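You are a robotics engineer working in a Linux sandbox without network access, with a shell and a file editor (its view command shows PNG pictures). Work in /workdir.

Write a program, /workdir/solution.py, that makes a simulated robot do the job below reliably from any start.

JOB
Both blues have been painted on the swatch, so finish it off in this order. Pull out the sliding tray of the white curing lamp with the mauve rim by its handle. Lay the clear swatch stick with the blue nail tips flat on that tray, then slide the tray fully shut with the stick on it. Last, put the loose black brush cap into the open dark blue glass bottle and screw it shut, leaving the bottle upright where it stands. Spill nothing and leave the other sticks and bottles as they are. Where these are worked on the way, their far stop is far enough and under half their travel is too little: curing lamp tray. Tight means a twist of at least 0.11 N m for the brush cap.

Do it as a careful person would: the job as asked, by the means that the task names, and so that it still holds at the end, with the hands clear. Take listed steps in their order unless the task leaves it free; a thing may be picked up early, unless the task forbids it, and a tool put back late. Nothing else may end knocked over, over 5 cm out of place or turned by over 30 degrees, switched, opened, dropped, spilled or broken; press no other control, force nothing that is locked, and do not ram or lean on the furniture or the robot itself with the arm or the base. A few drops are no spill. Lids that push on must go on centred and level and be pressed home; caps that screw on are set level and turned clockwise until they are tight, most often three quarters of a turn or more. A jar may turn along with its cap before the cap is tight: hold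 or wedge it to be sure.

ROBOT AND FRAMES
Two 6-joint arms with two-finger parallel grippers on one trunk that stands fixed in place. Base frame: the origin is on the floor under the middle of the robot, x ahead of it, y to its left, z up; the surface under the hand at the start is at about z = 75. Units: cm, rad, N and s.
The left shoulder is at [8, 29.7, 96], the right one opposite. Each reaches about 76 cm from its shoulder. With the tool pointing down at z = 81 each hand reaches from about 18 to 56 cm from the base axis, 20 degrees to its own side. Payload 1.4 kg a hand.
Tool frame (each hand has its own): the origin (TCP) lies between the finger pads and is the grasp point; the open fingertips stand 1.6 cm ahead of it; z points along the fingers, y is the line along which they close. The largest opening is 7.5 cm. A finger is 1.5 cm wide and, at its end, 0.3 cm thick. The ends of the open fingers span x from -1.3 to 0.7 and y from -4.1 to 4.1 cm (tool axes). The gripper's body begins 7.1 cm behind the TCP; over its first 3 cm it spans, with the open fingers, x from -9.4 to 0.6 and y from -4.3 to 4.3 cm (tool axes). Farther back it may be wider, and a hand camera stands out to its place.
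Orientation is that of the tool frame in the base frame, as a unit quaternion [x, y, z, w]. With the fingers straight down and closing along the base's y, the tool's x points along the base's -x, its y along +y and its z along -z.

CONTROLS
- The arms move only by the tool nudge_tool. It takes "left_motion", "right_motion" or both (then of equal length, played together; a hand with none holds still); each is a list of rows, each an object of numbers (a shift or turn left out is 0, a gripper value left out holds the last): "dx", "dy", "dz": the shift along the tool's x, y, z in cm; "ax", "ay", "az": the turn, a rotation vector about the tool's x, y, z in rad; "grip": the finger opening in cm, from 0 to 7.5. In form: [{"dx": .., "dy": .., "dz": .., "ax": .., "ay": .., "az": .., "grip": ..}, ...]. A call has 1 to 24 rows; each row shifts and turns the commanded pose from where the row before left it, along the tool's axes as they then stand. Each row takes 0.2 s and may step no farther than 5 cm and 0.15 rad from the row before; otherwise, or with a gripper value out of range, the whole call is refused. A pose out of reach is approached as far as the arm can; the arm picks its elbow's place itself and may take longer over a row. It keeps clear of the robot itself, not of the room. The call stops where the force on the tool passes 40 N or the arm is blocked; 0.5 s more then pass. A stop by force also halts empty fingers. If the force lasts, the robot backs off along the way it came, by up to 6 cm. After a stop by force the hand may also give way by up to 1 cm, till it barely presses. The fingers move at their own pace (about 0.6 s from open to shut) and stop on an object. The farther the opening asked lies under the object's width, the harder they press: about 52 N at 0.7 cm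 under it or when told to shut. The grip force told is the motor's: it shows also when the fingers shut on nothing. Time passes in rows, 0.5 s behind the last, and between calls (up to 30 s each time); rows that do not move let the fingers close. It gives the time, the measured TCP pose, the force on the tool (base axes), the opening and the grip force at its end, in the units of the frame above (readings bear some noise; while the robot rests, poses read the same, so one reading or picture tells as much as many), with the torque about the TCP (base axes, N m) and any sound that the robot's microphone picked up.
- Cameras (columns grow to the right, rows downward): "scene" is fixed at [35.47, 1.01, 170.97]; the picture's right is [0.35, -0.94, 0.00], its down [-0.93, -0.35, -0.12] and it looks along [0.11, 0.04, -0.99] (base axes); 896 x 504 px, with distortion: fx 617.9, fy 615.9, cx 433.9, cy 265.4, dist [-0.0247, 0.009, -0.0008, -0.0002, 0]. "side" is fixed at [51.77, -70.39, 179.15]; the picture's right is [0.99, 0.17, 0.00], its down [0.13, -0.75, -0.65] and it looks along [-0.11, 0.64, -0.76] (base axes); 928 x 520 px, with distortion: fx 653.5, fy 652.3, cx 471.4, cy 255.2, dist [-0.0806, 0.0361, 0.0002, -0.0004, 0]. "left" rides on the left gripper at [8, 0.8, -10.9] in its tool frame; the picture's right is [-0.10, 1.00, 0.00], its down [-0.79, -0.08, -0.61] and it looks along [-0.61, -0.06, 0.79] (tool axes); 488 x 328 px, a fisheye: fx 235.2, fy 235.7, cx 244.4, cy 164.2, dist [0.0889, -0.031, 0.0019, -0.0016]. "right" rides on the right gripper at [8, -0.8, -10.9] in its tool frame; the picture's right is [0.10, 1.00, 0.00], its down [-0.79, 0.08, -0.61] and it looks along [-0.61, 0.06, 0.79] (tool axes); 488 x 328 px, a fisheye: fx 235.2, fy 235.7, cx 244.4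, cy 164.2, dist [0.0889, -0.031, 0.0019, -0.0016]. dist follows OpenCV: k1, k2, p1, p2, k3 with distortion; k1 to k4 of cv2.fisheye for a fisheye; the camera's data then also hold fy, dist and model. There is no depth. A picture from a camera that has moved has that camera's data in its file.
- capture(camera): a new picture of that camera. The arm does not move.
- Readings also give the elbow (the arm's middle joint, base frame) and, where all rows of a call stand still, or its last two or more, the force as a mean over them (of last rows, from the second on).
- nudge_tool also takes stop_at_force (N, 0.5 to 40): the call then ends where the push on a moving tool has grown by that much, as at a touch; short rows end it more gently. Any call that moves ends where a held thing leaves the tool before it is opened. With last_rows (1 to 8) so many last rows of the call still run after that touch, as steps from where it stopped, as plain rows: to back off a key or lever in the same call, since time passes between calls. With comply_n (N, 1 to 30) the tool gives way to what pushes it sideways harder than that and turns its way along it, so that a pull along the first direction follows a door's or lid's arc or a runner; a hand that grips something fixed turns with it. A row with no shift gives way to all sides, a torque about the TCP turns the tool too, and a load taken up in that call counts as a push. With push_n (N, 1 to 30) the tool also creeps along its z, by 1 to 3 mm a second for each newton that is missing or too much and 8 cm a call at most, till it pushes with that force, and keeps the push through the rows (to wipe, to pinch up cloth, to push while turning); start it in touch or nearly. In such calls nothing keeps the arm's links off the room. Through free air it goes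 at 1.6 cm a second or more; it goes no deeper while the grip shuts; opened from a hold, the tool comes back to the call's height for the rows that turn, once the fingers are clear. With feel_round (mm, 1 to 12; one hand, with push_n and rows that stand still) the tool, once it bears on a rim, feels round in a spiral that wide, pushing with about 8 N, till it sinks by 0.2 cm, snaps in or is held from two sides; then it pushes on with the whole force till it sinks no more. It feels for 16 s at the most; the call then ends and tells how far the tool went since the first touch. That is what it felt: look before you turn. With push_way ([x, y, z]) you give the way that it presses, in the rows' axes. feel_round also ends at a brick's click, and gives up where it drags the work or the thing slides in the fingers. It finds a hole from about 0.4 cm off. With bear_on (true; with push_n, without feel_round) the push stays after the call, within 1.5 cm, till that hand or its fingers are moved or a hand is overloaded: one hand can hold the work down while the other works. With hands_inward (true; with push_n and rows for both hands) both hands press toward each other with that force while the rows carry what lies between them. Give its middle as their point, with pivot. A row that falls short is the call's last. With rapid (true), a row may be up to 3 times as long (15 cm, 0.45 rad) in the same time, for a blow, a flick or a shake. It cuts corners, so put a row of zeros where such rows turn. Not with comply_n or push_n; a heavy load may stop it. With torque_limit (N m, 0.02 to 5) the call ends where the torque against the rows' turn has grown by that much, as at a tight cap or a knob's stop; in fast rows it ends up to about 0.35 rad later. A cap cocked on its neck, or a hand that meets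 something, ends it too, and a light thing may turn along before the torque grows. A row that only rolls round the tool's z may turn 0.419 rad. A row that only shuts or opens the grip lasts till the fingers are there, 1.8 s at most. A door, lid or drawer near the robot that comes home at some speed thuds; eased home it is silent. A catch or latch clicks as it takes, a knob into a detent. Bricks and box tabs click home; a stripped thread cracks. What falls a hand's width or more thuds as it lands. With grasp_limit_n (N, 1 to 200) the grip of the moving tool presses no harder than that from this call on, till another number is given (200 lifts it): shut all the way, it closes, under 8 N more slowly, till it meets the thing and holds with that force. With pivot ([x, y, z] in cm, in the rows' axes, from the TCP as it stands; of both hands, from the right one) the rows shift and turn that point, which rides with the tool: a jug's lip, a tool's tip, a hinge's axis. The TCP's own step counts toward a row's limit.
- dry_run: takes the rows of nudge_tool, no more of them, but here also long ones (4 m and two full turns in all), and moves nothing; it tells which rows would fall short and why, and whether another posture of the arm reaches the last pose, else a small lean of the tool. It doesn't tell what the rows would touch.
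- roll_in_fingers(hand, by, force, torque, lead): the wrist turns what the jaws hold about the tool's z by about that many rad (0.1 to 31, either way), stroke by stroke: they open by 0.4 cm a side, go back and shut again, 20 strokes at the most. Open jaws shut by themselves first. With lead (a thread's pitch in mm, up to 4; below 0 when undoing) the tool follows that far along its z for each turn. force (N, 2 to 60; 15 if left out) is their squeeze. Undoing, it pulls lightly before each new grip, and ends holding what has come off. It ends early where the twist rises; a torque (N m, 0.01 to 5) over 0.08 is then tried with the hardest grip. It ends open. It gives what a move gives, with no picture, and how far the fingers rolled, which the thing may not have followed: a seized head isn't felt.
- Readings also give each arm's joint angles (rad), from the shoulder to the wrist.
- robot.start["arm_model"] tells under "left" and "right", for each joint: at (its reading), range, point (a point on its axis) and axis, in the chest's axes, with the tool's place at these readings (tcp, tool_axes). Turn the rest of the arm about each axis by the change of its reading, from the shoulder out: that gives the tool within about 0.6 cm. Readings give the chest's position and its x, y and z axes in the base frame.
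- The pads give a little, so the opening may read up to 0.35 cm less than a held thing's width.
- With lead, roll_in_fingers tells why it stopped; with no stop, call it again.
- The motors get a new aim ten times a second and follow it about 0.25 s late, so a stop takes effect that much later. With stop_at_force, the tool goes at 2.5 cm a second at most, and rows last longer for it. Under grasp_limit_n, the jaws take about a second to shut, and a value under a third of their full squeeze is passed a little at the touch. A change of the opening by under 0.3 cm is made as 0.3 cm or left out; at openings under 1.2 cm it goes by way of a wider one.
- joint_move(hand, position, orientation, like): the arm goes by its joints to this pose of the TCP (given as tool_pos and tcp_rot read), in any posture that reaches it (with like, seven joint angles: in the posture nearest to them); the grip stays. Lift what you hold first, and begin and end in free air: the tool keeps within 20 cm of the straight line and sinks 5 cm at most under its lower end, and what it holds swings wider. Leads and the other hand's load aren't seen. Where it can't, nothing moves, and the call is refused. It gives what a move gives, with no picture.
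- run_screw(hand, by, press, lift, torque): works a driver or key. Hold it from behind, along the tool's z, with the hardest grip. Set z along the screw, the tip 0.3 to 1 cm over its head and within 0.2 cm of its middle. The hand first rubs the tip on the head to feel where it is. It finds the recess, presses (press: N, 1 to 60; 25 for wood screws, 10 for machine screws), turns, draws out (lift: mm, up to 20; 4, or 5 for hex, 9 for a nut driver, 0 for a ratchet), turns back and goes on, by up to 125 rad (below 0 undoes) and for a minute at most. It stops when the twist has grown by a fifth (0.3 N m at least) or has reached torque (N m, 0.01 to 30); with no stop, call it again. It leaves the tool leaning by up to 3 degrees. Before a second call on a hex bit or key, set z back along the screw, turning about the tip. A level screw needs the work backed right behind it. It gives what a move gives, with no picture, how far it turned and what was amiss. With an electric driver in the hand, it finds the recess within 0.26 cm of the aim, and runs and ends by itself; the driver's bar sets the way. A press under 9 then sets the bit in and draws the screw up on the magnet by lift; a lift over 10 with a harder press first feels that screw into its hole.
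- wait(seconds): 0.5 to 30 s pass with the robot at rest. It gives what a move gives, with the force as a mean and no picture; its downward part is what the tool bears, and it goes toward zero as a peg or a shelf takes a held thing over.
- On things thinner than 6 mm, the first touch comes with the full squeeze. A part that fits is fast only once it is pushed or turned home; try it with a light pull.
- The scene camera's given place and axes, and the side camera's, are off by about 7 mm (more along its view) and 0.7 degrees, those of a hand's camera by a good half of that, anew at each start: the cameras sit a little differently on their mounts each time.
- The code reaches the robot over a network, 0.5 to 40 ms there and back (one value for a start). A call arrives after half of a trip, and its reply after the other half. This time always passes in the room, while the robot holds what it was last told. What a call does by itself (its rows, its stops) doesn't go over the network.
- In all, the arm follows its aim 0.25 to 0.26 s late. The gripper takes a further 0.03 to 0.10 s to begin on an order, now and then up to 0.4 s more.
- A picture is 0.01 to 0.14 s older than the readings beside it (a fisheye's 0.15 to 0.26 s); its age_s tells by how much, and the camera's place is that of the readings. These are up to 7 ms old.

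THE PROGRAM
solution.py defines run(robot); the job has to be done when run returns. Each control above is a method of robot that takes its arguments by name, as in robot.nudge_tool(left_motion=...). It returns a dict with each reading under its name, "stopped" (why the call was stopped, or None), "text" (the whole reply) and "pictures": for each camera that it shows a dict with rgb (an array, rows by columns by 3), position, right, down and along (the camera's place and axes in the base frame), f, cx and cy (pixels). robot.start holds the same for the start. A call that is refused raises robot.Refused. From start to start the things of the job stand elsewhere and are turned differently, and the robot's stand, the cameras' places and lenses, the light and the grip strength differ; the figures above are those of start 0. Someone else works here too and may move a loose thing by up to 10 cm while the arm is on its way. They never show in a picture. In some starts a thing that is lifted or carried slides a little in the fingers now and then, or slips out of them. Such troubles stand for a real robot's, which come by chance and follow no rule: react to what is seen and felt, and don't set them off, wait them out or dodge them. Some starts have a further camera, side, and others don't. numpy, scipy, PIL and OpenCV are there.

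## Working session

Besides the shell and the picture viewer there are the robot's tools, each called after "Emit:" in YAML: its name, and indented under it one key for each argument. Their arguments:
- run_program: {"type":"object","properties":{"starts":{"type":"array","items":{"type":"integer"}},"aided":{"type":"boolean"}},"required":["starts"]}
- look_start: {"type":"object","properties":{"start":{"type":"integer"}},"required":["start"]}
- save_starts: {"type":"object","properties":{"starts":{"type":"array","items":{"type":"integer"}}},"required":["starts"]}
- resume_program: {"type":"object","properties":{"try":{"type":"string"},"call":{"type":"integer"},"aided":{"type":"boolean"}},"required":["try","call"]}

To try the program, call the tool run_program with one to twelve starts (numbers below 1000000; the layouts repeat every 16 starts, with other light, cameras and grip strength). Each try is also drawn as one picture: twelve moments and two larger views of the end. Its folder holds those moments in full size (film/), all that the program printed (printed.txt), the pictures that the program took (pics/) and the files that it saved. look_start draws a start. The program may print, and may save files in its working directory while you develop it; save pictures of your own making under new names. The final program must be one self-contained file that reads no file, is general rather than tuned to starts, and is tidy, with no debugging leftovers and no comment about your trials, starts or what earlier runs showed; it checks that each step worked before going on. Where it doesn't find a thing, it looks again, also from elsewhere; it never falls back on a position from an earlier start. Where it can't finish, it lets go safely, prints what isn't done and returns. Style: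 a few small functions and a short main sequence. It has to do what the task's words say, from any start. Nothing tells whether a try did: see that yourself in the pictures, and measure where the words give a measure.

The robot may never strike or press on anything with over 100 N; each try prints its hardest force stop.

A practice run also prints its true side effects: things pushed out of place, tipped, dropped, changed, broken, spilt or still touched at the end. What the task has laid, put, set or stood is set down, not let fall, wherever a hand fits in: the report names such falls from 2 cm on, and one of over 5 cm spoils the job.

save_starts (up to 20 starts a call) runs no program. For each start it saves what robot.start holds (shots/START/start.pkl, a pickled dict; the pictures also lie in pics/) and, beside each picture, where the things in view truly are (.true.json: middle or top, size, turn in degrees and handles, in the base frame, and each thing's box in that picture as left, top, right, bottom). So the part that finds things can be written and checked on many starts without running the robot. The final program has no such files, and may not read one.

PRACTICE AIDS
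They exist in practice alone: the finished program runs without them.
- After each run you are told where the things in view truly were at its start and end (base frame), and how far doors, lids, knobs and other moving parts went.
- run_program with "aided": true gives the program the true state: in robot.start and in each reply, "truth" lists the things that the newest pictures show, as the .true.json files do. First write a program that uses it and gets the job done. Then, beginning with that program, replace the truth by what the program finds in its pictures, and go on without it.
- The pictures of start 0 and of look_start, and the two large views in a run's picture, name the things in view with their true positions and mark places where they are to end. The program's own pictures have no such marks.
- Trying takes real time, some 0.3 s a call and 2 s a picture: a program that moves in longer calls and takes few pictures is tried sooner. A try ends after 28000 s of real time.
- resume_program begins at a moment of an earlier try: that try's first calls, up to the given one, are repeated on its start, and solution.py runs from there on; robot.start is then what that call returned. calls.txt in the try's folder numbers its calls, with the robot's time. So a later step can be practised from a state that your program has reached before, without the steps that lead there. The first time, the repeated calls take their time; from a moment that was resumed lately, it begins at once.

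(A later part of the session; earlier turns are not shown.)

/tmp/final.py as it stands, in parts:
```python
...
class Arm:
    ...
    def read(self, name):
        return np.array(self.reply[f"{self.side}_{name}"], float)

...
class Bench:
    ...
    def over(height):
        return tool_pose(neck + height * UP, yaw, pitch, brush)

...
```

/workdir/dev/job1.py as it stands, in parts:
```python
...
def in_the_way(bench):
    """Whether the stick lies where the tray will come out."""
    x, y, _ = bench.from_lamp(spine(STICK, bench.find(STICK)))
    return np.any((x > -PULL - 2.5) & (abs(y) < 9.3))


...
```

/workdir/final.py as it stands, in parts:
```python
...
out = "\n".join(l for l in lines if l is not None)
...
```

Emit:
run_program:
  starts: [305,303,226,233]
  aided: true

```text
start 305: the program ran to its end; ended at 1178 s after 968 calls; force stops 0; side effects: none; picture: runs/049_start305/film.png
truly, at the start (base frame, cm): curing lamp tray middle [70.7, 4.5, 76.2], slid to 0.0 (shut 0.0, open 12.5); blue swatch stick middle [30.8, 6.5, 75.2], turned -102.0 degrees; curing lamp bed top [72.0, 4.5, 76.2], turned -90.0 degrees; blue polish bottle middle [32.0, -10.4, 77.6], turned -91.0 degrees; brush cap middle [41.7, -20.2, 75.9], turned -90.0 degrees; practice tip stick middle [51.3, 30.3, 75.2], turned -90.0 degrees; practice tip stick middle [54.4, 30.2, 75.2], turned -92.0 degrees; thirty second button middle [67.5, 8.1, 84.3], slid to -0.0 (shut 0.0, open 0.2); sixty second button middle [67.5, 4.5, 84.3], slid to -0.0 (shut 0.0, open 0.2); practice tip stick middle [57.5, 29.0, 75.2], turned -89.0 degrees; ninety-nine second button middle [67.5, 0.9, 84.3], slid to -0.0 (shut 0.0, open 0.2); yellow swatch stick middle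 [59.5, -12.4, 75.3], turned 179.0 degrees; dryer fan middle [67.6, 27.5, 83.2], turned to -0.0 degrees (shut 0.0, open 360.0); nail dryer middle [68.0, 27.5, 79.9], turned -90.0 degrees
truly, at the end (base frame, cm): curing lamp tray middle [58.6, 4.4, 76.2], slid to 12.12 (shut 0.0, open 12.5); blue swatch stick middle [59.1, 4.6, 76.4], turned -50.0 degrees; curing lamp bed top [59.8, 4.4, 76.2], turned -90.0 degrees; blue polish bottle middle [32.0, -10.4, 77.6], turned -91.0 degrees; brush cap middle [41.7, -20.2, 75.9], turned -90.0 degrees; practice tip stick middle [51.3, 30.3, 75.2], turned -90.0 degrees; practice tip stick middle [54.4, 30.2, 75.2], turned -92.0 degrees; brush cap middle [57.8, -32.4, 76.0], turned -47.0 degrees; pink swatch stick middle [57.8, -47.2, 75.3], turned -179.0 degrees; green swatch stick middle [58.1, -36.3, 75.3], turned -177.0 degrees; orange swatch stick middle [58.1, -50.3, 75.3], turned 178.0 degrees; purple swatch stick middle [57.5, -53.5, 75.3], turned -178.0 degrees; practice tip stick middle [57.5, 29.0, 75.2], turned -89.0 degrees; lint-free wipe middle [55.6, -61.6, 75.0], its own corners [[52.2, -58.7, 75.0], [52.8, -64.9, 75.0], [59.0, -64.5, 75.0], [58.4, -58.3, 75.0]], 100% lying open; spray bottle middle [61.6, 67.0, 100.5], turned -160.0 degrees
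truly, parts that move: curing lamp tray slides from 0 (shut) to 125 (open) mm: 0 at the start, 0 to 122 on the way, 121.2 at the end; thirty second button slides from 0 (shut) to 2 (open) mm: -0 at the start, -0 to -0 on the way, -0 at the end; sixty second button slides from 0 (shut) to 2 (open) mm: -0 at the start, -0 to -0 on the way, -0 at the end; ninety-nine second button slides from 0 (shut) to 2 (open) mm: -0 at the start, -0 to -0 on the way, -0 at the end; dryer fan turns from 0 (shut) to 360 (open) degrees: -0 at the start, -0 to -0 on the way, -0 at the end; dryer switch turns from -12 (shut) to 12 (open) degrees: -12 at the start, -12 to -12 on the way, -12 at the end

start 303: the program ran to its end; ended at 1197 s after 790 calls; force stops 0; side effects: swatch blue doesn't lie flat; picture: runs/049_start303/film.png
truly, at the start (base frame, cm): curing lamp tray middle [65.7, 9.5, 76.2], slid to 0.0 (shut 0.0, open 12.5); blue swatch stick middle [39.5, 5.4, 75.2], turned 152.0 degrees; curing lamp bed top [67.0, 9.5, 76.2], turned -90.0 degrees; blue polish bottle middle [42.4, -20.7, 77.6], turned -96.0 degrees; brush cap middle [36.7, -15.2, 75.9], turned -90.0 degrees; practice tip stick middle [46.3, 35.3, 75.2], turned -90.0 degrees; thirty second button middle [62.5, 13.1, 84.3], slid to -0.0 (shut 0.0, open 0.2); practice tip stick middle [49.4, 35.2, 75.2], turned -92.0 degrees; sixty second button middle [62.5, 9.5, 84.3], slid to -0.0 (shut 0.0, open 0.2); practice tip stick middle [52.5, 34.0, 75.2], turned -89.0 degrees; ninety-nine second button middle [62.5, 5.9, 84.3], slid to -0.0 (shut 0.0, open 0.2); dryer fan middle [62.6, 32.5, 83.2], turned to -0.0 degrees (shut 0.0, open 360.0); nail dryer middle [63.0, 32.5,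 79.9], turned -90.0 degrees; yellow swatch stick middle [54.5, -7.4, 75.3], turned 179.0 degrees; gel curing lamp middle [68.0, 9.5, 79.6], turned -90.0 degrees; dryer switch middle [67.4, 26.7, 76.8], turned to -12.0 degrees (shut -12.0, open 12.0)
truly, at the end (base frame, cm): curing lamp tray middle [53.3, 9.7, 76.2], slid to 11.66 (shut 0.0, open 12.5); blue swatch stick middle [41.7, 14.2, 75.2], turned -91.0 degrees; curing lamp bed top [54.5, 9.7, 76.2], turned -90.0 degrees; blue polish bottle middle [42.4, -20.7, 77.6], turned -96.0 degrees; practice tip stick middle [46.3, 35.3, 75.2], turned -90.0 degrees; practice tip stick middle [49.4, 35.2, 75.2], turned -92.0 degrees; pink swatch stick middle [52.8, -42.2, 75.3], turned -179.0 degrees; orange swatch stick middle [53.2, -45.3, 75.3], turned 178.0 degrees; purple swatch stick middle [52.6, -48.5, 75.3], turned -178.0 degrees; brush cap middle [52.8, -27.4, 76.0], turned -47.0 degrees; brush cap middle [36.7, -15.2, 75.9], turned -90.0 degrees; green swatch stick middle [53.1, -31.3, 75.3], turned -177.0 degrees; practice tip stick middle [52.5, 34.0, 75.2], turned -89.0 degrees; lint-free wipe middle [50.6, -56.6, 75.0], its own corners [[47.2, -53.7, 75.0], [47.8, -59.9, 75.0], [54.0, -59.5, 75.0], [53.4, -53.3, 75.0]], 100% lying open; lint-free wipe middle [48.9, -64.1, 75.0], its own corners [[46.1, -60.6, 75.0], [45.5, -66.8, 75.1], [51.7, -67.6, 75.0], [52.3, -61.4, 75.1]], 100% lying open; dryer fan middle [62.6, 32.5, 83.2], turned to -0.0 degrees (shut 0.0, open 360.0)
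truly, parts that move: curing lamp tray slides from 0 (shut) to 125 (open) mm: 0 at the start, 0 to 116.9 on the way, 116.6 at the end; thirty second button slides from 0 (shut) to 2 (open) mm: -0 at the start, -0 to -0 on the way, -0 at the end; sixty second button slides from 0 (shut) to 2 (open) mm: -0 at the start, -0 to -0 on the way, -0 at the end; ninety-nine second button slides from 0 (shut) to 2 (open) mm: -0 at the start, -0 to -0 on the way, -0 at the end; dryer fan turns from 0 (shut) to 360 (open) degrees: -0 at the start, -0 to -0 on the way, -0 at the end; dryer switch turns from -12 (shut) to 12 (open) degrees: -12 at the start, -12 to -12 on the way, -12 at the end

start 226: the program ran to its end; ended at 793 s after 691 calls; force stops 0; side effects: swatch blue doesn't lie flat; picture: runs/049_start226/film.png
truly, at the start (base frame, cm): curing lamp tray middle [70.7, 9.5, 76.2], slid to 0.0 (shut 0.0, open 12.5); blue swatch stick middle [32.1, 6.1, 75.2], turned -165.0 degrees; blue polish bottle middle [43.3, -6.2, 77.6], turned 44.0 degrees; brush cap middle [41.7, -15.2, 75.9], turned -90.0 degrees; yellow swatch stick middle [59.5, -7.4, 75.3], turned 179.0 degrees; practice tip stick middle [51.3, 35.3, 75.2], turned -90.0 degrees; brush cap middle [57.8, -27.4, 76.0], turned -47.0 degrees; practice tip stick middle [54.4, 35.2, 75.2], turned -92.0 degrees; green swatch stick middle [58.1, -31.3, 75.3], turned -177.0 degrees; practice tip stick middle [57.5, 34.0, 75.2], turned -89.0 degrees; ninety-nine second button middle [67.5, 5.9, 84.3], slid to -0.0 (shut 0.0, open 0.2); blue gel bottle middle [65.4, -28.9, 77.7], turned -4.0 degrees; spray bottle middle [61.6, 72.0, 100.5], turned -160.0 degrees; sixty second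 button middle [67.5, 9.5, 84.3], slid to -0.0 (shut 0.0, open 0.2); flowered work mat middle [65.8, -28.0, 75.1], turned -90.0 degrees
truly, at the end (base frame, cm): curing lamp tray middle [71.2, 9.6, 76.2], slid to 0.0 (shut 0.0, open 12.5); blue swatch stick middle [63.3, 15.2, 76.3], turned 108.0 degrees; curing lamp bed top [72.5, 9.5, 76.2], turned -91.0 degrees; blue polish bottle middle [43.3, -6.2, 77.6], turned 44.0 degrees; practice tip stick middle [51.3, 35.3, 75.2], turned -90.0 degrees; practice tip stick middle [54.4, 35.2, 75.2], turned -92.0 degrees; brush cap middle [41.7, -15.2, 75.9], turned -90.0 degrees; pink swatch stick middle [57.8, -42.2, 75.3], turned -179.0 degrees; purple swatch stick middle [57.6, -48.5, 75.3], turned -178.0 degrees; orange swatch stick middle [58.2, -45.3, 75.3], turned 178.0 degrees; brush cap middle [57.8, -27.4, 76.0], turned -47.0 degrees; practice tip stick middle [57.5, 34.0, 75.2], turned -89.0 degrees; green swatch stick middle [58.1, -31.3, 75.3], turned -177.0 degrees; lint-free wipe middle [55.6, -56.6, 75.0], its own corners [[52.2, -53.7, 75.0], [52.8, -59.9, 75.0], [59.0, -59.5, 75.0], [58.4, -53.3, 75.0]], 100% lying open; lint-free wipe middle [53.9, -64.1, 75.0], its own corners [[51.1, -60.6, 75.0], [50.5, -66.8, 75.1], [56.7, -67.6, 75.0], [57.3, -61.4, 75.1]], 100% lying open; dryer fan middle [67.6, 32.5, 83.2], turned to -0.0 degrees (shut 0.0, open 360.0)
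truly, parts that move: curing lamp tray slides from 0 (shut) to 125 (open) mm: 0 at the start, 0 to 119.9 on the way, 0 at the end; ninety-nine second button slides from 0 (shut) to 2 (open) mm: -0 at the start, -0 to -0 on the way, -0 at the end; sixty second button slides from 0 (shut) to 2 (open) mm: -0 at the start, -0 to -0 on the way, -0 at the end; dryer fan turns from 0 (shut) to 360 (open) degrees: -0 at the start, -0 to -0 on the way, -0 at the end; thirty second button slides from 0 (shut) to 2 (open) mm: -0 at the start, -0 to -0 on the way, -0 at the end; dryer switch turns from -12 (shut) to 12 (open) degrees: -12 at the start, -12 to -12 on the way, -12 at the end

start 233: the program ran to its end; ended at 1208 s after 1044 calls; force stops 0; side effects: none; picture: runs/049_start233/film.png
truly, at the start (base frame, cm): curing lamp tray middle [65.7, 9.5, 76.2], slid to 0.0 (shut 0.0, open 12.5); blue swatch stick middle [23.9, 11.5, 75.2], turned 34.0 degrees; blue polish bottle middle [35.9, -10.5, 77.6], turned -10.0 degrees; brush cap middle [36.7, -15.2, 75.9], turned -90.0 degrees; yellow swatch stick middle [54.5, -7.4, 75.3], turned 179.0 degrees; thirty second button middle [62.5, 13.1, 84.3], slid to -0.0 (shut 0.0, open 0.2); practice tip stick middle [46.3, 35.3, 75.2], turned -90.0 degrees; sixty second button middle [62.5, 9.5, 84.3], slid to -0.0 (shut 0.0, open 0.2); ninety-nine second button middle [62.5, 5.9, 84.3], slid to -0.0 (shut 0.0, open 0.2); practice tip stick middle [49.4, 35.2, 75.2], turned -92.0 degrees; brush cap middle [52.8, -27.4, 76.0], turned -47.0 degrees; practice tip stick middle [52.5, 34.0, 75.2], turned -89.0 degrees; dryer fan middle [62.6, 32.5, 83.2], turned to -0.0 degrees (shut 0.0, open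 360.0); green swatch stick middle [53.1, -31.3, 75.3], turned -177.0 degrees; nail dryer middle [63.0, 32.5, 79.9], turned -90.0 degrees; gel curing lamp middle [68.0, 9.5, 79.6], turned -90.0 degrees
truly, at the end (base frame, cm): curing lamp tray middle [53.5, 9.5, 76.2], slid to 12.15 (shut 0.0, open 12.5); blue swatch stick middle [54.5, 9.3, 76.4], turned -49.0 degrees; curing lamp bed top [54.8, 9.5, 76.2], turned -90.0 degrees; blue polish bottle middle [35.9, -10.5, 77.6], turned -10.0 degrees; practice tip stick middle [46.3, 35.3, 75.2], turned -90.0 degrees; practice tip stick middle [49.4, 35.2, 75.2], turned -92.0 degrees; pink swatch stick middle [52.8, -42.2, 75.3], turned -179.0 degrees; purple swatch stick middle [52.6, -48.5, 75.3], turned -178.0 degrees; orange swatch stick middle [53.2, -45.3, 75.3], turned 178.0 degrees; practice tip stick middle [52.5, 34.0, 75.2], turned -89.0 degrees; brush cap middle [52.8, -27.4, 76.0], turned -47.0 degrees; lint-free wipe middle [50.6, -56.6, 75.0], its own corners [[47.2, -53.7, 75.0], [47.8, -59.9, 75.0], [54.0, -59.5, 75.0], [53.4, -53.3, 75.0]], 100% lying open; green swatch stick middle [53.1, -31.3, 75.3], turned -177.0 degrees; brush cap middle [36.7, -15.2, 75.9], turned -90.0 degrees; lint-free wipe middle [48.9, -64.1, 75.0], its own corners [[46.1, -60.6, 75.0], [45.5, -66.8, 75.1], [51.7, -67.6, 75.0], [52.3, -61.4, 75.1]], 100% lying open; dryer fan middle [62.6, 32.5, 83.2], turned to -0.0 degrees (shut 0.0, open 360.0)
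truly, parts that move: curing lamp tray slides from 0 (shut) to 125 (open) mm: 0 at the start, 0 to 122.4 on the way, 121.5 at the end; thirty second button slides from 0 (shut) to 2 (open) mm: -0 at the start, -0 to -0 on the way, -0 at the end; sixty second button slides from 0 (shut) to 2 (open) mm: -0 at the start, -0 to -0 on the way, -0 at the end; ninety-nine second button slides from 0 (shut) to 2 (open) mm: -0 at the start, -0 to -0 on the way, -0 at the end; dryer fan turns from 0 (shut) to 360 (open) degrees: -0 at the start, -0 to -0 on the way, -0 at the end; dryer switch turns from -12 (shut) to 12 (open) degrees: -12 at the start, -12 to -12 on the way, -12 at the end
```

```bash
cd /workdir && for s in 305 303 226 233; do echo == $s; grep -E "STICK|FAILED|ENDS|on bed|took|STOP|heard" runs/049_start$s/notes.txt | sed -E 's/([0-9]\.[0-9]{2})[0-9]+/\1/g; s/array//g' | cut -c1-190; done
```

```text
== 305
66 ENDS swatch stick [(0.85, ([31.,  7.])), (0.79, ([31.,  6.])), (0.04, ([ 60., -32.])), (0.01, ([ 56., -35.])), (0.0, ([ 37., -19.]))]
66 ENDS brush cap [(0.47, ([ 40., -20.])), (0.24, ([ 31., -10.])), (0.24, ([31., -8.])), (0.2, ([ 46., -20.])), (0.09, ([ 33., -15.]))]
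66 ENDS bottle [(0.85, ([ 32., -11.])), (0.52, ([31., -6.])), (0.16, ([ 43., -20.])), (0.15, ([ 43., -20.])), (0.05, ([ 54., -35.]))]
168 took 1.11 25.5 [ 0.14 -0.05  0.16]
181 STICK dropped [0.4 6.2 1.4] [49.8, 10.7, 76.4] yaw -74.0 tilt 11 lamp [-0.21  0.13  0.    0.5 ]
185 on bed 0.15 -0.83 5.46 -3.39 7.51 120.5
219 took 1.15 26.2 [-0.16 -0.07 -0.06]
263 took 1.15 25.4 [-0.08 -0.07  0.07]
279 on bed 0.87 5.20 13.47 -4.75 4.75 -48.0
284 STICK end [ 9.8 -0.3  1.4] [59.2, 4.5, 76.4] yaw -48.0 tilt 0 lamp [-0.13  0.34  0.    1.  ]
303 took 1.11 25.6 [ 0.09 -0.16 -0.05]
351 took 1.15 25.1 [-0.15 -0.13  0.04]
364 STICK dropped [-2.2  9.4  0.2] [47.0, 13.7, 75.2] yaw -63.0 tilt 0 lamp [-0.13  0.21  0.    1.5 ]
368 on bed 6.79e-07 -3.77 8.63 4.08 6.27 -168.5
397 took 1.15 24.7 [-0.02 -0.18 -0.06]
441 took 1.15 23.6 [ 0.   -0.12  0.05]
457 on bed 0.87 5.08 13.51 -4.55 4.81 -47.0
462 STICK end [ 9.7 -0.   1.4] [59.1, 4.6, 76.4] yaw -47.0 tilt 0 lamp [-0.17  0.17  0.    1.  ]
481 took 1.15 24.9 [ 0.03 -0.03 -0.03]
529 took 1.15 26.1 [-0.15 -0.12  0.08]
542 STICK dropped [-4.   4.6  0.2] [45.4, 8.8, 75.2] yaw -64.0 tilt 0 lamp [-0.13  0.13  0.    1.5 ]
546 on bed 2.96e-06 0.22 4.53 -12.24 -0.40 111.5
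575 took 1.15 23.0 [-0.18 -0.19 -0.01]
619 took 1.15 24.5 [-0.09 -0.05  0.05]
635 on bed 0.87 5.29 13.64 -4.60 4.83 -47.0
640 STICK end [ 9.8 -0.1  1.4] [59.3, 4.4, 76.4] yaw -47.0 tilt 0 lamp [-0.17  0.09  0.    1.5 ]
659 took 1.11 25.4 [-0.04 -0.11 -0.03]
708 took 1.15 25.0 [-0.07 -0.05  0.1 ]
721 STICK dropped [1.8 3.4 2.1] [51.3, 8.0, 77.1] yaw -63.0 tilt 4 lamp [0.   0.13 0.   0.5 ]
725 on bed 0.89 -0.87 4.74 -1.92 9.35 -63.0
759 took 1.18 24.1 [-0.16  0.02 -0.08]
803 took 1.15 22.9 [-0.2  -0.16  0.07]
820 on bed 0.87 5.37 13.72 -4.64 4.79 -48.0
825 STICK end [10.  -0.2  1.4] [59.6, 4.5, 76.4] yaw -47.0 tilt 0 lamp [0.   0.17 0.   0.5 ]
844 took 1.15 25.5 [-0.   -0.13 -0.03]
892 took 1.15 26.3 [ 0.02 -0.26  0.12]
910 STICK dropped [-11.9  32.7   0.2] [37.4, 37.2, 75.2] yaw -68.0 tilt 0 lamp [-0.04  0.21  0.    0.5 ]
914 on bed 0.0 -4.06 8.53 -6.93 -6.93 -179.5
946 took 1.15 24.9 [0.02 0.03 0.04]
963 on bed 0.87 5.12 13.05 -4.81 4.97 -50.5
968 STICK end [ 9.4 -0.1  1.4] [59.1, 4.6, 76.4] yaw -50.0 tilt 0 lamp [0.04 0.25 0.   0.5 ]
== 303
66 ENDS swatch stick [(0.81, ([39.,  6.])), (0.72, ([39.,  5.])), (0.04, ([ 53., -28.])), (0.02, ([ 55., -27.])), (0.0, ([ 50., -30.]))]
66 ENDS brush cap [(0.62, ([ 35., -16.])), (0.62, ([ 35., -16.])), (0.2, ([ 40., -22.])), (0.17, ([ 46., -21.])), (0.05, ([ 44., -17.]))]
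66 ENDS bottle [(0.88, ([ 42., -21.])), (0.88, ([ 42., -21.])), (0.38, ([39.,  7.])), (0.29, ([39.,  2.])), (0.15, ([ 38., -16.]))]
95 took 1.12 25.1 [ 0.04 -0.24  0.04]
209 took 1.16 25.1 [-0.22 -0.16  0.01]
222 STICK dropped [-3.6  8.4  0.2] [40.5, 17.7, 75.2] yaw 112.0 tilt 0 lamp [-0.96  0.3   0.    1.5 ]
226 on bed 0.0 -4.18 8.41 -6.81 -6.81 -178.5
255 took 1.16 25.0 [-0.14 -0.23 -0.05]
300 took 1.16 25.3 [-0.11 -0.14 -0.01]
317 on bed 0.83 4.86 10.58 -5.57 5.65 118.5
322 STICK end [7.9 0.2 1.4] [52.2, 9.8, 76.4] yaw 119.0 tilt 0 lamp [-0.92  0.38  0.    1.5 ]
341 took 0.96 31.8 [-0.05 -0.17 -0.06]
390 took 1.16 24.8 [-0.12 -0.02 -0.01]
403 STICK dropped [-2.5  4.8  0.2] [41.7, 14.2, 75.2] yaw -91.0 tilt 169 lamp [-0.92  0.38  0.    1.5 ]
407 on bed 0.0 -4.18 8.41 -6.81 -6.81 -178.5
470 FAILED the swatch stick can't be found
533 FAILED the swatch stick can't be found
538 STICK end [-2.5  4.8  0.2] [41.7, 14.2, 75.2] yaw -91.0 tilt 169 lamp [-0.92  0.38  0.    1.5 ]
601 FAILED outer the swatch stick can't be found
664 FAILED outer the swatch stick can't be found
727 FAILED outer the swatch stick can't be found
790 FAILED outer the swatch stick can't be found
== 226
64 ENDS swatch stick [(0.8, ([32.,  5.])), (0.11, ([ 58., -28.])), (0.05, ([ 60., -27.])), (0.0, ([ 43., -16.])), (0.0, ([ 16., -17.]))]
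64 ENDS brush cap [(0.26, ([ 40., -16.])), (0.26, ([ 40., -16.])), (0.24, ([43., -9.])), (0.14, ([ 44., -15.])), (0.06, ([ 62., -26.]))]
64 ENDS bottle [(0.83, ([43., -8.])), (0.83, ([43., -8.])), (0.14, ([ 57., -47.])), (0.05, ([ 57., -27.])), (0.03, ([ 42., -17.]))]
176 took 1.14 24.8 [0.19 0.01 0.02]
220 took 1.0 11.4 [ 0.04 -0.01 -0.03]
233 STICK dropped [0.6 5.5 1.6] [50.4, 14.8, 76.6] yaw 116.0 tilt 13 lamp [-0.12  0.36  0.   -1.  ]
237 on bed 0.06 -1.78 6.31 -0.88 8.76 129.5
271 took 1.04 19.9 [ 0.06 -0.01 -0.1 ]
315 took 0.85 1.7 [-0.09  0.01  0.01]
324 on bed 0.0 -3.93 8.66 -7.06 -7.06 -180.5
356 took 1.0 11.4 [ 0.12  0.15 -0.01]
374 on bed 0.80 5.50 13.43 -4.89 4.89 128.5
379 STICK end [9.6 0.5 1.4] [59.3, 9.9, 76.4] yaw 130.0 tilt 0 lamp [-0.2   0.44  0.   -1.  ]
398 took 0.97 25.2 [ 0.08  0.15 -0.08]
446 took 0.97 26.6 [ 0.14 -0.1  -0.  ]
459 STICK dropped [1.1 4.1 1.8] [50.9, 13.5, 76.8] yaw 113.0 tilt 164 lamp [-0.12  0.4   0.   -1.  ]
463 on bed 0.23 -1.77 6.32 -1.63 8.01 129.5
499 took 0.99 10.0 [-0.11 -0.02 -0.11]
500 STOP nudge_tool stopped in row 3 (left hand): the held thing left the tool; the commanded pose is now the measured one
601 FAILED the hand can't get at the stick
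621 FAILED the hand can't get at the stick
626 STICK end [0.5 6.  1.3] [63.3, 15.2, 76.3] yaw 108.0 tilt 168 lamp [ 0.52  0.32  0.   -1.5 ]
651 FAILED outer the hand can't get at the stick
671 FAILED outer the hand can't get at the stick
691 FAILED outer the hand can't get at the stick
== 233
66 ENDS swatch stick [(0.84, ([23., 13.])), (0.24, ([27., 15.])), (0.09, ([ 52., -27.])), (0.05, ([ 54., -26.])), (0.0, ([ 50., -29.]))]
66 ENDS brush cap [(0.73, ([ 34., -15.])), (0.73, ([ 34., -15.])), (0.09, ([18., 14.])), (0.08, ([ 56., -24.])), (0.05, ([19., 16.]))]
66 ENDS bottle [(0.92, ([ 35., -10.])), (0.4, ([23., 14.])), (0.19, ([ 37., -16.])), (0.11, ([23., 15.])), (0.1, ([ 52., -26.]))]
178 took 1.03 9.5 [ 0.19 -0.19  0.12]
223 took 1.13 20.7 [ 0.19 -0.21  0.21]
236 STICK dropped [-0.4  9.2  0.2] [43.7, 19.6, 75.2] yaw 104.0 tilt 0 lamp [-0.28  0.25  0.    0.5 ]
240 on bed 0.0 -4.06 8.53 -6.93 -6.93 -179.5
269 took 1.03 10.0 [0.17 0.07 0.05]
313 took 1.15 17.8 [0.16 0.   0.17]
330 on bed 0.80 4.88 12.20 -5.41 4.84 126.0
335 STICK end [ 9.  -1.1  1.4] [53.1, 9.4, 76.4] yaw 127.0 tilt 0 lamp [-0.32  0.21  0.    0.5 ]
354 took 1.03 9.9 [ 0.06 -0.03  0.07]
357 STOP nudge_tool stopped in row 11 (left hand): the held thing left the tool; the commanded pose is now the measured one
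390 took 1.03 9.0 [-0.06  0.08  0.07]
434 took 1.13 21.9 [ 0.04 -0.11  0.2 ]
436 STOP nudge_tool stopped in row 3 (left hand): the held thing left the tool; the commanded pose is now the measured one
447 STICK dropped [-6.1 12.9  0.2] [37.9, 23.3, 75.2] yaw 112.0 tilt 0 lamp [-0.24  0.25  0.    0.5 ]
451 on bed 0.0 -4.06 8.53 -6.93 -6.93 -179.5
483 took 1.15 17.4 [ 0.06 -0.1   0.17]
500 on bed 0.79 4.94 11.99 -5.22 5.22 124.0
505 STICK end [ 9.  -0.8  1.4] [53.1, 9.8, 76.4] yaw 125.0 tilt 0 lamp [-0.24  0.29  0.    0.  ]
524 took 0.97 25.5 [-0.08 -0.22  0.05]
571 took 1.13 21.8 [ 0.12 -0.29  0.22]
574 STOP nudge_tool stopped in row 7 (left hand): the held thing left the tool; the commanded pose is now the measured one
584 STICK dropped [-2.8  1.5  0.2] [41.3, 11.9, 75.2] yaw 109.0 tilt 0 lamp [-0.28  0.25  0.    0.5 ]
588 on bed 0.0 -4.06 8.53 -6.93 -6.93 -179.5
617 took 1.03 7.6 [-0.03 -0.    0.07]
661 took 1.13 22.2 [ 0.12 -0.06  0.16]
677 on bed 0.80 4.56 11.61 -5.17 5.27 124.5
682 STICK end [ 8.6 -0.7  1.4] [52.7, 9.8, 76.4] yaw 125.0 tilt 0 lamp [-0.28  0.29  0.    0.5 ]
701 took 0.97 25.8 [ 0.09 -0.09 -0.02]
749 took 1.13 21.2 [ 0.04 -0.05  0.15]
762 STICK dropped [1.3 2.2 2. ] [45.5, 12.7, 77.0] yaw -78.0 tilt 2 lamp [-0.28  0.21  0.    0.  ]
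766 on bed 0.29 1.20 3.39 -7.20 5.20 100.0
800 took 1.2 21.3 [-0.02  0.02  0.01]
844 took 1.15 17.8 [-0.15 -0.12  0.2 ]
861 on bed 0.83 5.91 14.01 -5.16 4.49 -49.5
866 STICK end [10.6 -1.2  1.4] [54.8, 9.3, 76.4] yaw -49.0 tilt 0 lamp [-0.28  0.25  0.    0.5 ]
885 took 1.13 21.1 [-0.02 -0.19 -0.01]
888 STOP nudge_tool stopped in row 13 (left hand): the held thing left the tool; the commanded pose is now the measured one
926 took 1.13 20.9 [ 0.03 -0.07  0.03]
970 took 1.13 21.4 [ 0.02 -0.02  0.2 ]
986 STICK dropped [-10.5  26.2   0.2] [33.5, 36.5, 75.2] yaw -69.0 tilt 0 lamp [-0.24  0.21  0.    0.5 ]
990 on bed 0.0 -4.06 8.53 -6.93 -6.93 -179.5
1022 took 1.13 22.7 [0.05 0.   0.17]
1039 on bed 0.84 5.58 13.68 -5.03 4.61 -49.5
1044 STICK end [10.3 -1.2  1.4] [54.5, 9.3, 76.4] yaw -49.0 tilt 0 lamp [-0.28  0.21  0.    0.5 ]
```

```bash
cd /workdir && python3 - <<'E'
def sub(f,a,b):
    s=open(f).read(); assert s.count(a)==1,(f,a,s.count(a)); open(f,'w').write(s.replace(a,b))
sub('dev/job1.py','"""Whether the stick lies where the tray will come out."""','"""Whether the stick lies on or close to the strip that the tray runs over."""')
E
python3 final.py && python3 dev/lint.py; wc -l solution.py; md5sum solution.py; cp solution.py /tmp/solution_v2.py; diff /tmp/solution_v1.py solution.py
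```

```text
1272 lines; longest 120
long calibrate 36
long brush_offset 30
unused def run
unused def __init__
unused def __init__
unused def __init__
undefined set()
lines >120: 0  >130: 0
1271 solution.py
ec0df21e58e8fb9dad798e4c7eeea59b  solution.py
415c415
< # The poses from which each hand looks over the table: x, y, z, yaw and pitch.
---
> # The poses from which each hand looks over the middle of the table, and over its ends: x, y, z, yaw and pitch.
419a420
> ENDS = {"right": [(36, -30, 95, -90, 0), (33, -33, 94, 0, -15)], "left": [(36, 30, 95, 90, 0), (33, 33, 94, 0, -15)]}
682c683
<     for picture, x, y in product(pictures, (33, 60), (-18, 14)):
---
>     for picture, x, y in product(pictures, (33, 60), (0, 32, -32)):
709,710c710,711
<     def tour(self):
<         """Pictures of the table from many sides, taken by the hands."""
---
>     def tour(self, views):
>         """Pictures of the table, taken by the hands."""
713c714
<             for *place, yaw, pitch in SURVEY[arm.side]:
---
>             for *place, yaw, pitch in views[arm.side]:
721c722
<         self.scene, pictures = self.overview(), self.tour()
---
>         self.scene, pictures = self.overview(), self.tour(SURVEY)
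728,729c729,730
<         """Where a thing is: from the pictures at hand, else from the fixed camera, else from a tour of the hands."""
<         for look in (lambda: pictures, lambda: [self.overview()], self.tour):
---
>         """Where a thing is: from the pictures at hand, else from the fixed camera, else from tours of the hands."""
>         for look in (lambda: pictures, lambda: [self.overview()], lambda: self.tour(SURVEY), lambda: self.tour(ENDS)):
762c763
<         tray = self.over_tray(points, 0.6) & (z < BED - 0.1)
---
>         tray = self.over_tray(points, 0.6) & (z > 0.3) & (z < BED - 0.1)
896c897,898
<         arm.travel(view(arm, place, 20, 15, place[3] + yaw, 34))
---
>         poses = [view(arm, place, 20, back, place[3] + yaw, 34) for back in (15, 18, 21)]
>         arm.travel(next((pose for pose in poses if arm.posture(pose) is not None), poses[-1]))
967c969
<     """Move the stick to a free spot. Where the open tray keeps the hand from it, the tray is shut meanwhile."""
---
>     """Move the stick to a free spot. Where the open tray keeps it from there, the tray is shut first."""
969c971,973
<     if make_room(bench, bench.left, STICK._replace(grips=(*STICK.grips, 5.5, -5.5), slides=True), goals):
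---
>     before = spine(STICK, bench.find(STICK))
>     make_room(bench, bench.left, STICK._replace(grips=(*STICK.grips, 5.5, -5.5), slides=True), goals)
>     if np.linalg.norm(spine(STICK, bench.find(STICK)) - before, axis=1).max() > 3:
971c975
<     if bench.pulled < 2 or bench.over_tray(spine(STICK, bench.find(STICK))).any():
---
>     if bench.pulled < 2:
973d976
<     bench.loaded = False
976d978
<     open_tray(bench)
980c982
<     """Whether the stick lies where the tray will come out."""
---
>     """Whether the stick lies on or close to the strip that the tray runs over."""
995c997,999
<     """How to carry the stick onto the bed. One that lies partly over the tray may also be taken at the bed's height."""
---
>     """How to carry the stick onto the bed. None if it can't be taken so, or would catch under the tray when lifted."""
>     if place[2] == TABLE and bench.over_tray(spine(STICK, place), 0.6).any():
>         return None
998,1000c1002
<     places = [place, np.r_[place[:2], TABLE + BED, place[3]]] if bench.over_tray(spine(STICK, place)).any() else [place]
<     plans = (poses for place in places for poses in carries(bench, bench.left, STICK, place, (35,), (0,), goals))
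<     return next(plans, None)
---
>     return next(carries(bench, bench.left, STICK, place, (35,), (0,), goals), None)
1013,1017c1015,1021
<     """Carry the stick onto the open tray, until it is seen to lie there."""
<     for _ in range(7):
<         if bench.loaded and on_tray(bench):
<             return
<         if poses := approach(bench, bench.left, STICK, lambda place: stick_plan(bench, place)):
---
>     """Open the tray and carry the stick onto it, until it is seen to lie there."""
>     for _ in range(6):
>         open_tray(bench)
>         if not bench.loaded:
>             if not (poses := approach(bench, bench.left, STICK, lambda place: stick_plan(bench, place))):
>                 shift_stick(bench)
>                 continue
1019,1021c1023,1025
<             bench.loaded = True
<         else:
<             shift_stick(bench)
---
>         bench.loaded = on_tray(bench)
>         if bench.loaded:
>             return
1035d1038
<     open_tray(bench)
```

Emit:
run_program:
  starts: [310,311,312,313,314,315,316,317,318,319,320,321]

```text
start 310: the program ran to its end; ended at 698 s after 569 calls; force stops 0; side effects: none; picture: runs/050_start310/film.png
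truly, at the start (base frame, cm): curing lamp tray middle [70.7, 14.5, 76.2], slid to 0.0 (shut 0.0, open 12.5); blue swatch stick middle [35.9, 24.7, 75.2], turned 13.0 degrees; curing lamp bed top [72.0, 14.5, 76.2], turned -90.0 degrees; blue polish bottle middle [39.3, -1.8, 77.6], turned -28.0 degrees; brush cap middle [41.7, -10.2, 75.9], turned -90.0 degrees; practice tip stick middle [51.3, 40.3, 75.2], turned -90.0 degrees; practice tip stick middle [54.4, 40.2, 75.2], turned -92.0 degrees; practice tip stick middle [57.5, 39.0, 75.2], turned -89.0 degrees; thirty second button middle [67.5, 18.1, 84.3], slid to -0.0 (shut 0.0, open 0.2); sixty second button middle [67.5, 14.5, 84.3], slid to -0.0 (shut 0.0, open 0.2); yellow swatch stick middle [59.5, -2.4, 75.3], turned 179.0 degrees; ninety-nine second button middle [67.5, 10.9, 84.3], slid to -0.0 (shut 0.0, open 0.2); dryer fan middle [67.6, 37.5, 83.2], turned to -0.0 degrees (shut 0.0, open 360.0); brush cap middle [57.8, -22.4, 76.0], turned -47.0 degrees; nail dryer middle [68.0, 37.5, 79.9], turned -90.0 degrees; green swatch stick middle [58.1, -26.3, 75.3], turned -177.0 degrees
truly, at the end (base frame, cm): curing lamp tray middle [70.9, 14.5, 76.2], slid to 0.0 (shut 0.0, open 12.5); blue swatch stick middle [70.3, 15.0, 76.4], turned -56.0 degrees; curing lamp bed top [72.2, 14.5, 76.2], turned -91.0 degrees; blue polish bottle middle [39.3, -1.4, 77.6], turned -38.0 degrees; practice tip stick middle [51.3, 40.3, 75.2], turned -90.0 degrees; practice tip stick middle [54.4, 40.2, 75.2], turned -92.0 degrees; purple swatch stick middle [57.6, -43.5, 75.3], turned -178.0 degrees; practice tip stick middle [57.5, 39.0, 75.2], turned -89.0 degrees; lint-free wipe middle [55.6, -51.6, 75.0],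 its own corners [[52.2, -48.7, 75.0], [52.8, -54.8, 75.0], [59.0, -54.5, 75.0], [58.4, -48.3, 75.0]], 100% lying open; pink swatch stick middle [57.8, -37.2, 75.3], turned -179.0 degrees; orange swatch stick middle [58.2, -40.3, 75.3], turned 178.0 degrees; lint-free wipe middle [53.9, -59.1, 75.0], its own corners [[51.1, -55.6, 75.0], [50.5, -61.8, 75.1], [56.7, -62.6, 75.0], [57.3, -56.4, 75.1]], 100% lying open; brush cap middle [57.8, -22.4, 76.0], turned -47.0 degrees; green swatch stick middle [58.1, -26.3, 75.3], turned -177.0 degrees; dryer fan middle [67.6, 37.5, 83.2], turned to -0.0 degrees (shut 0.0, open 360.0); cleanser dispenser lid middle [68.2, -52.5, 85.0], turned to 0.0 degrees (shut 0.0, open 125.0)
truly, parts that move: curing lamp tray slides from 0 (shut) to 125 (open) mm: 0 at the start, 0 to 125 on the way, 0 at the end; thirty second button slides from 0 (shut) to 2 (open) mm: -0 at the start, -0 to -0 on the way, -0 at the end; sixty second button slides from 0 (shut) to 2 (open) mm: -0 at the start, -0 to -0 on the way, -0 at the end; ninety-nine second button slides from 0 (shut) to 2 (open) mm: -0 at the start, -0 to -0 on the way, -0 at the end; dryer fan turns from 0 (shut) to 360 (open) degrees: -0 at the start, -0 to -0 on the way, -0 at the end; dryer switch turns from -12 (shut) to 12 (open) degrees: -12 at the start, -12 to -12 on the way, -12 at the end; cleanser dispenser lid turns from 0 (shut) to 125 (open) degrees: 0 at the start, 0 to 0 on the way, 0 at the end; drill switch slides from 0 (shut) to 7 (open) mm: 0 at the start, 0 to 0 on the way, 0 at the end
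Done.

start 311: the program ran to its end; ended at 666 s after 531 calls; force stops 0; side effects: none; picture: runs/050_start311/film.png
truly, at the start (base frame, cm): curing lamp tray middle [70.7, 9.5, 76.2], slid to 0.0 (shut 0.0, open 12.5); blue swatch stick middle [38.2, 20.4, 75.2], turned -88.0 degrees; curing lamp bed top [72.0, 9.5, 76.2], turned -90.0 degrees; blue polish bottle middle [36.6, -9.5, 77.6], turned 46.0 degrees; brush cap middle [41.7, -15.2, 75.9], turned -90.0 degrees; practice tip stick middle [51.3, 35.3, 75.2], turned -90.0 degrees; practice tip stick middle [54.4, 35.2, 75.2], turned -92.0 degrees; thirty second button middle [67.5, 13.1, 84.3], slid to -0.0 (shut 0.0, open 0.2); sixty second button middle [67.5, 9.5, 84.3], slid to -0.0 (shut 0.0, open 0.2); ninety-nine second button middle [67.5, 5.9, 84.3], slid to -0.0 (shut 0.0, open 0.2); practice tip stick middle [57.5, 34.0, 75.2], turned -89.0 degrees; yellow swatch stick middle [59.5, -7.4, 75.3], turned 179.0 degrees; brush cap middle [57.8, -27.4, 76.0], turned -47.0 degrees; dryer fan middle [67.6, 32.5, 83.2], turned to -0.0 degrees (shut 0.0, open 360.0)
truly, at the end (base frame, cm): curing lamp tray middle [70.9, 9.5, 76.2], slid to 0.0 (shut 0.0, open 12.5); blue swatch stick middle [71.5, 9.6, 76.4], turned -52.0 degrees; curing lamp bed top [72.1, 9.5, 76.2], turned -91.0 degrees; blue polish bottle middle [36.6, -9.1, 77.6], turned 34.0 degrees; practice tip stick middle [51.3, 35.3, 75.2], turned -90.0 degrees; practice tip stick middle [54.4, 35.2, 75.2], turned -92.0 degrees; pink swatch stick middle [57.8, -42.2, 75.3], turned -179.0 degrees; purple swatch stick middle [57.6, -48.5, 75.3], turned -178.0 degrees; orange swatch stick middle [58.2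, -45.3, 75.3], turned 178.0 degrees; brush cap middle [36.6, -9.1, 79.2], turned -14.0 degrees; practice tip stick middle [57.5, 34.0, 75.2], turned -89.0 degrees; brush cap middle [57.8, -27.4, 76.0], turned -47.0 degrees; green swatch stick middle [58.1, -31.3, 75.3], turned -177.0 degrees; lint-free wipe middle [55.6, -56.6, 75.0], its own corners [[52.2, -53.7, 75.0], [52.8, -59.9, 75.0], [59.0, -59.5, 75.0], [58.4, -53.3, 75.0]], 100% lying open; lint-free wipe middle [53.9, -64.1, 75.0], its own corners [[51.1, -60.6, 75.0], [50.5, -66.8, 75.1], [56.7, -67.6, 75.0], [57.3, -61.4, 75.1]], 100% lying open; dryer fan middle [67.6, 32.5, 83.2], turned to -0.0 degrees (shut 0.0, open 360.0)
truly, parts that move: curing lamp tray slides from 0 (shut) to 125 (open) mm: 0 at the start, 0 to 120.2 on the way, 0 at the end; thirty second button slides from 0 (shut) to 2 (open) mm: -0 at the start, -0 to -0 on the way, -0 at the end; sixty second button slides from 0 (shut) to 2 (open) mm: -0 at the start, -0 to -0 on the way, -0 at the end; ninety-nine second button slides from 0 (shut) to 2 (open) mm: -0 at the start, -0 to -0 on the way, -0 at the end; dryer fan turns from 0 (shut) to 360 (open) degrees: -0 at the start, -0 to -0 on the way, -0 at the end; dryer switch turns from -12 (shut) to 12 (open) degrees: -12 at the start, -12 to -12 on the way, -12 at the end
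Done.

start 312: the program ran to its end; ended at 930 s after 756 calls; force stops 0; side effects: none; picture: runs/050_start312/film.png
truly, at the start (base frame, cm): curing lamp tray middle [65.7, 9.5, 76.2], slid to 0.0 (shut 0.0, open 12.5); blue swatch stick middle [25.8, 4.0, 75.2], turned -41.0 degrees; curing lamp bed top [67.0, 9.5, 76.2], turned -90.0 degrees; blue polish bottle middle [32.8, -10.2, 77.6], turned -151.0 degrees; brush cap middle [36.7, -15.2, 75.9], turned -90.0 degrees; yellow swatch stick middle [54.5, -7.4, 75.3], turned 179.0 degrees; brush cap middle [52.8, -27.4, 76.0], turned -47.0 degrees; thirty second button middle [62.5, 13.1, 84.3], slid to -0.0 (shut 0.0, open 0.2); sixty second button middle [62.5, 9.5, 84.3], slid to -0.0 (shut 0.0, open 0.2); green swatch stick middle [53.1, -31.3, 75.3], turned -177.0 degrees; ninety-nine second button middle [62.5, 5.9, 84.3], slid to -0.0 (shut 0.0, open 0.2); practice tip stick middle [46.3, 35.3, 75.2], turned -90.0 degrees; practice tip stick middle [49.4, 35.2, 75.2], turned -92.0 degrees; blue gel bottle middle [60.4, -28.9, 77.7], turned -4.0 degrees; practice tip stick middle [52.5, 34.0, 75.2], turned -89.0 degrees; flowered work mat middle [60.8, -28.0, 75.1], turned -90.0 degrees
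truly, at the end (base frame, cm): curing lamp tray middle [66.1, 9.4, 76.2], slid to -0.0 (shut 0.0, open 12.5); blue swatch stick middle [66.8, 9.5, 76.4], turned -51.0 degrees; curing lamp bed top [67.3, 9.4, 76.2], turned -92.0 degrees; blue polish bottle middle [32.9, -9.4, 77.6], turned -161.0 degrees; practice tip stick middle [46.3, 35.3, 75.2], turned -90.0 degrees; practice tip stick middle [49.4, 35.2, 75.2], turned -92.0 degrees; pink swatch stick middle [52.8, -42.2, 75.3], turned -179.0 degrees; purple swatch stick middle [52.6, -48.5, 75.3], turned -178.0 degrees; orange swatch stick middle [53.2, -45.3, 75.3], turned 178.0 degrees; brush cap middle [52.8, -27.4, 76.0], turned -47.0 degrees; practice tip stick middle [52.5, 34.0, 75.2], turned -89.0 degrees; lint-free wipe middle [50.6, -56.6, 75.0], its own corners [[47.2, -53.7, 75.0], [47.8, -59.9, 75.0], [54.0, -59.5, 75.0], [53.4, -53.3, 75.0]], 100% lying open; green swatch stick middle [53.1, -31.3, 75.3], turned -177.0 degrees; brush cap middle [32.9, -9.4, 79.2], turned 152.0 degrees; lint-free wipe middle [48.9, -64.1, 75.0], its own corners [[46.1, -60.6, 75.0], [45.5, -66.8, 75.1], [51.7, -67.6, 75.0], [52.3, -61.4, 75.1]], 100% lying open; dryer fan middle [62.6, 32.5, 83.2], turned to -0.0 degrees (shut 0.0, open 360.0)
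truly, parts that move: curing lamp tray slides from 0 (shut) to 125 (open) mm: 0 at the start, 0 to 122.9 on the way, -0 at the end; thirty second button slides from 0 (shut) to 2 (open) mm: -0 at the start, -0 to -0 on the way, -0 at the end; sixty second button slides from 0 (shut) to 2 (open) mm: -0 at the start, -0 to -0 on the way, -0 at the end; ninety-nine second button slides from 0 (shut) to 2 (open) mm: -0 at the start, -0 to -0 on the way, -0 at the end; dryer fan turns from 0 (shut) to 360 (open) degrees: -0 at the start, -0 to -0 on the way, -0 at the end; dryer switch turns from -12 (shut) to 12 (open) degrees: -12 at the start, -12 to -12 on the way, -12 at the end
Done.

start 313: the program ran to its end; ended at 843 s after 665 calls; force stops 0; side effects: none; picture: runs/050_start313/film.png
truly, at the start (base frame, cm): curing lamp tray middle [65.7, 9.5, 76.2], slid to 0.0 (shut 0.0, open 12.5); blue swatch stick middle [23.9, 11.5, 75.2], turned 34.0 degrees; curing lamp bed top [67.0, 9.5, 76.2], turned -90.0 degrees; blue polish bottle middle [35.9, -10.5, 77.6], turned -10.0 degrees; brush cap middle [36.7, -15.2, 75.9], turned -90.0 degrees; yellow swatch stick middle [54.5, -7.4, 75.3], turned 179.0 degrees; thirty second button middle [62.5, 13.1, 84.3], slid to -0.0 (shut 0.0, open 0.2); sixty second button middle [62.5, 9.5, 84.3], slid to -0.0 (shut 0.0, open 0.2); brush cap middle [52.8, -27.4, 76.0], turned -47.0 degrees; practice tip stick middle [46.3, 35.3, 75.2], turned -90.0 degrees; ninety-nine second button middle [62.5, 5.9, 84.3], slid to -0.0 (shut 0.0, open 0.2); practice tip stick middle [49.4, 35.2, 75.2], turned -92.0 degrees; green swatch stick middle [53.1, -31.3, 75.3], turned -177.0 degrees; practice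 tip stick middle [52.5, 34.0, 75.2], turned -89.0 degrees; dryer fan middle [62.6, 32.5, 83.2], turned to -0.0 degrees (shut 0.0, open 360.0); blue gel bottle middle [60.4, -28.9, 77.7], turned -4.0 degrees
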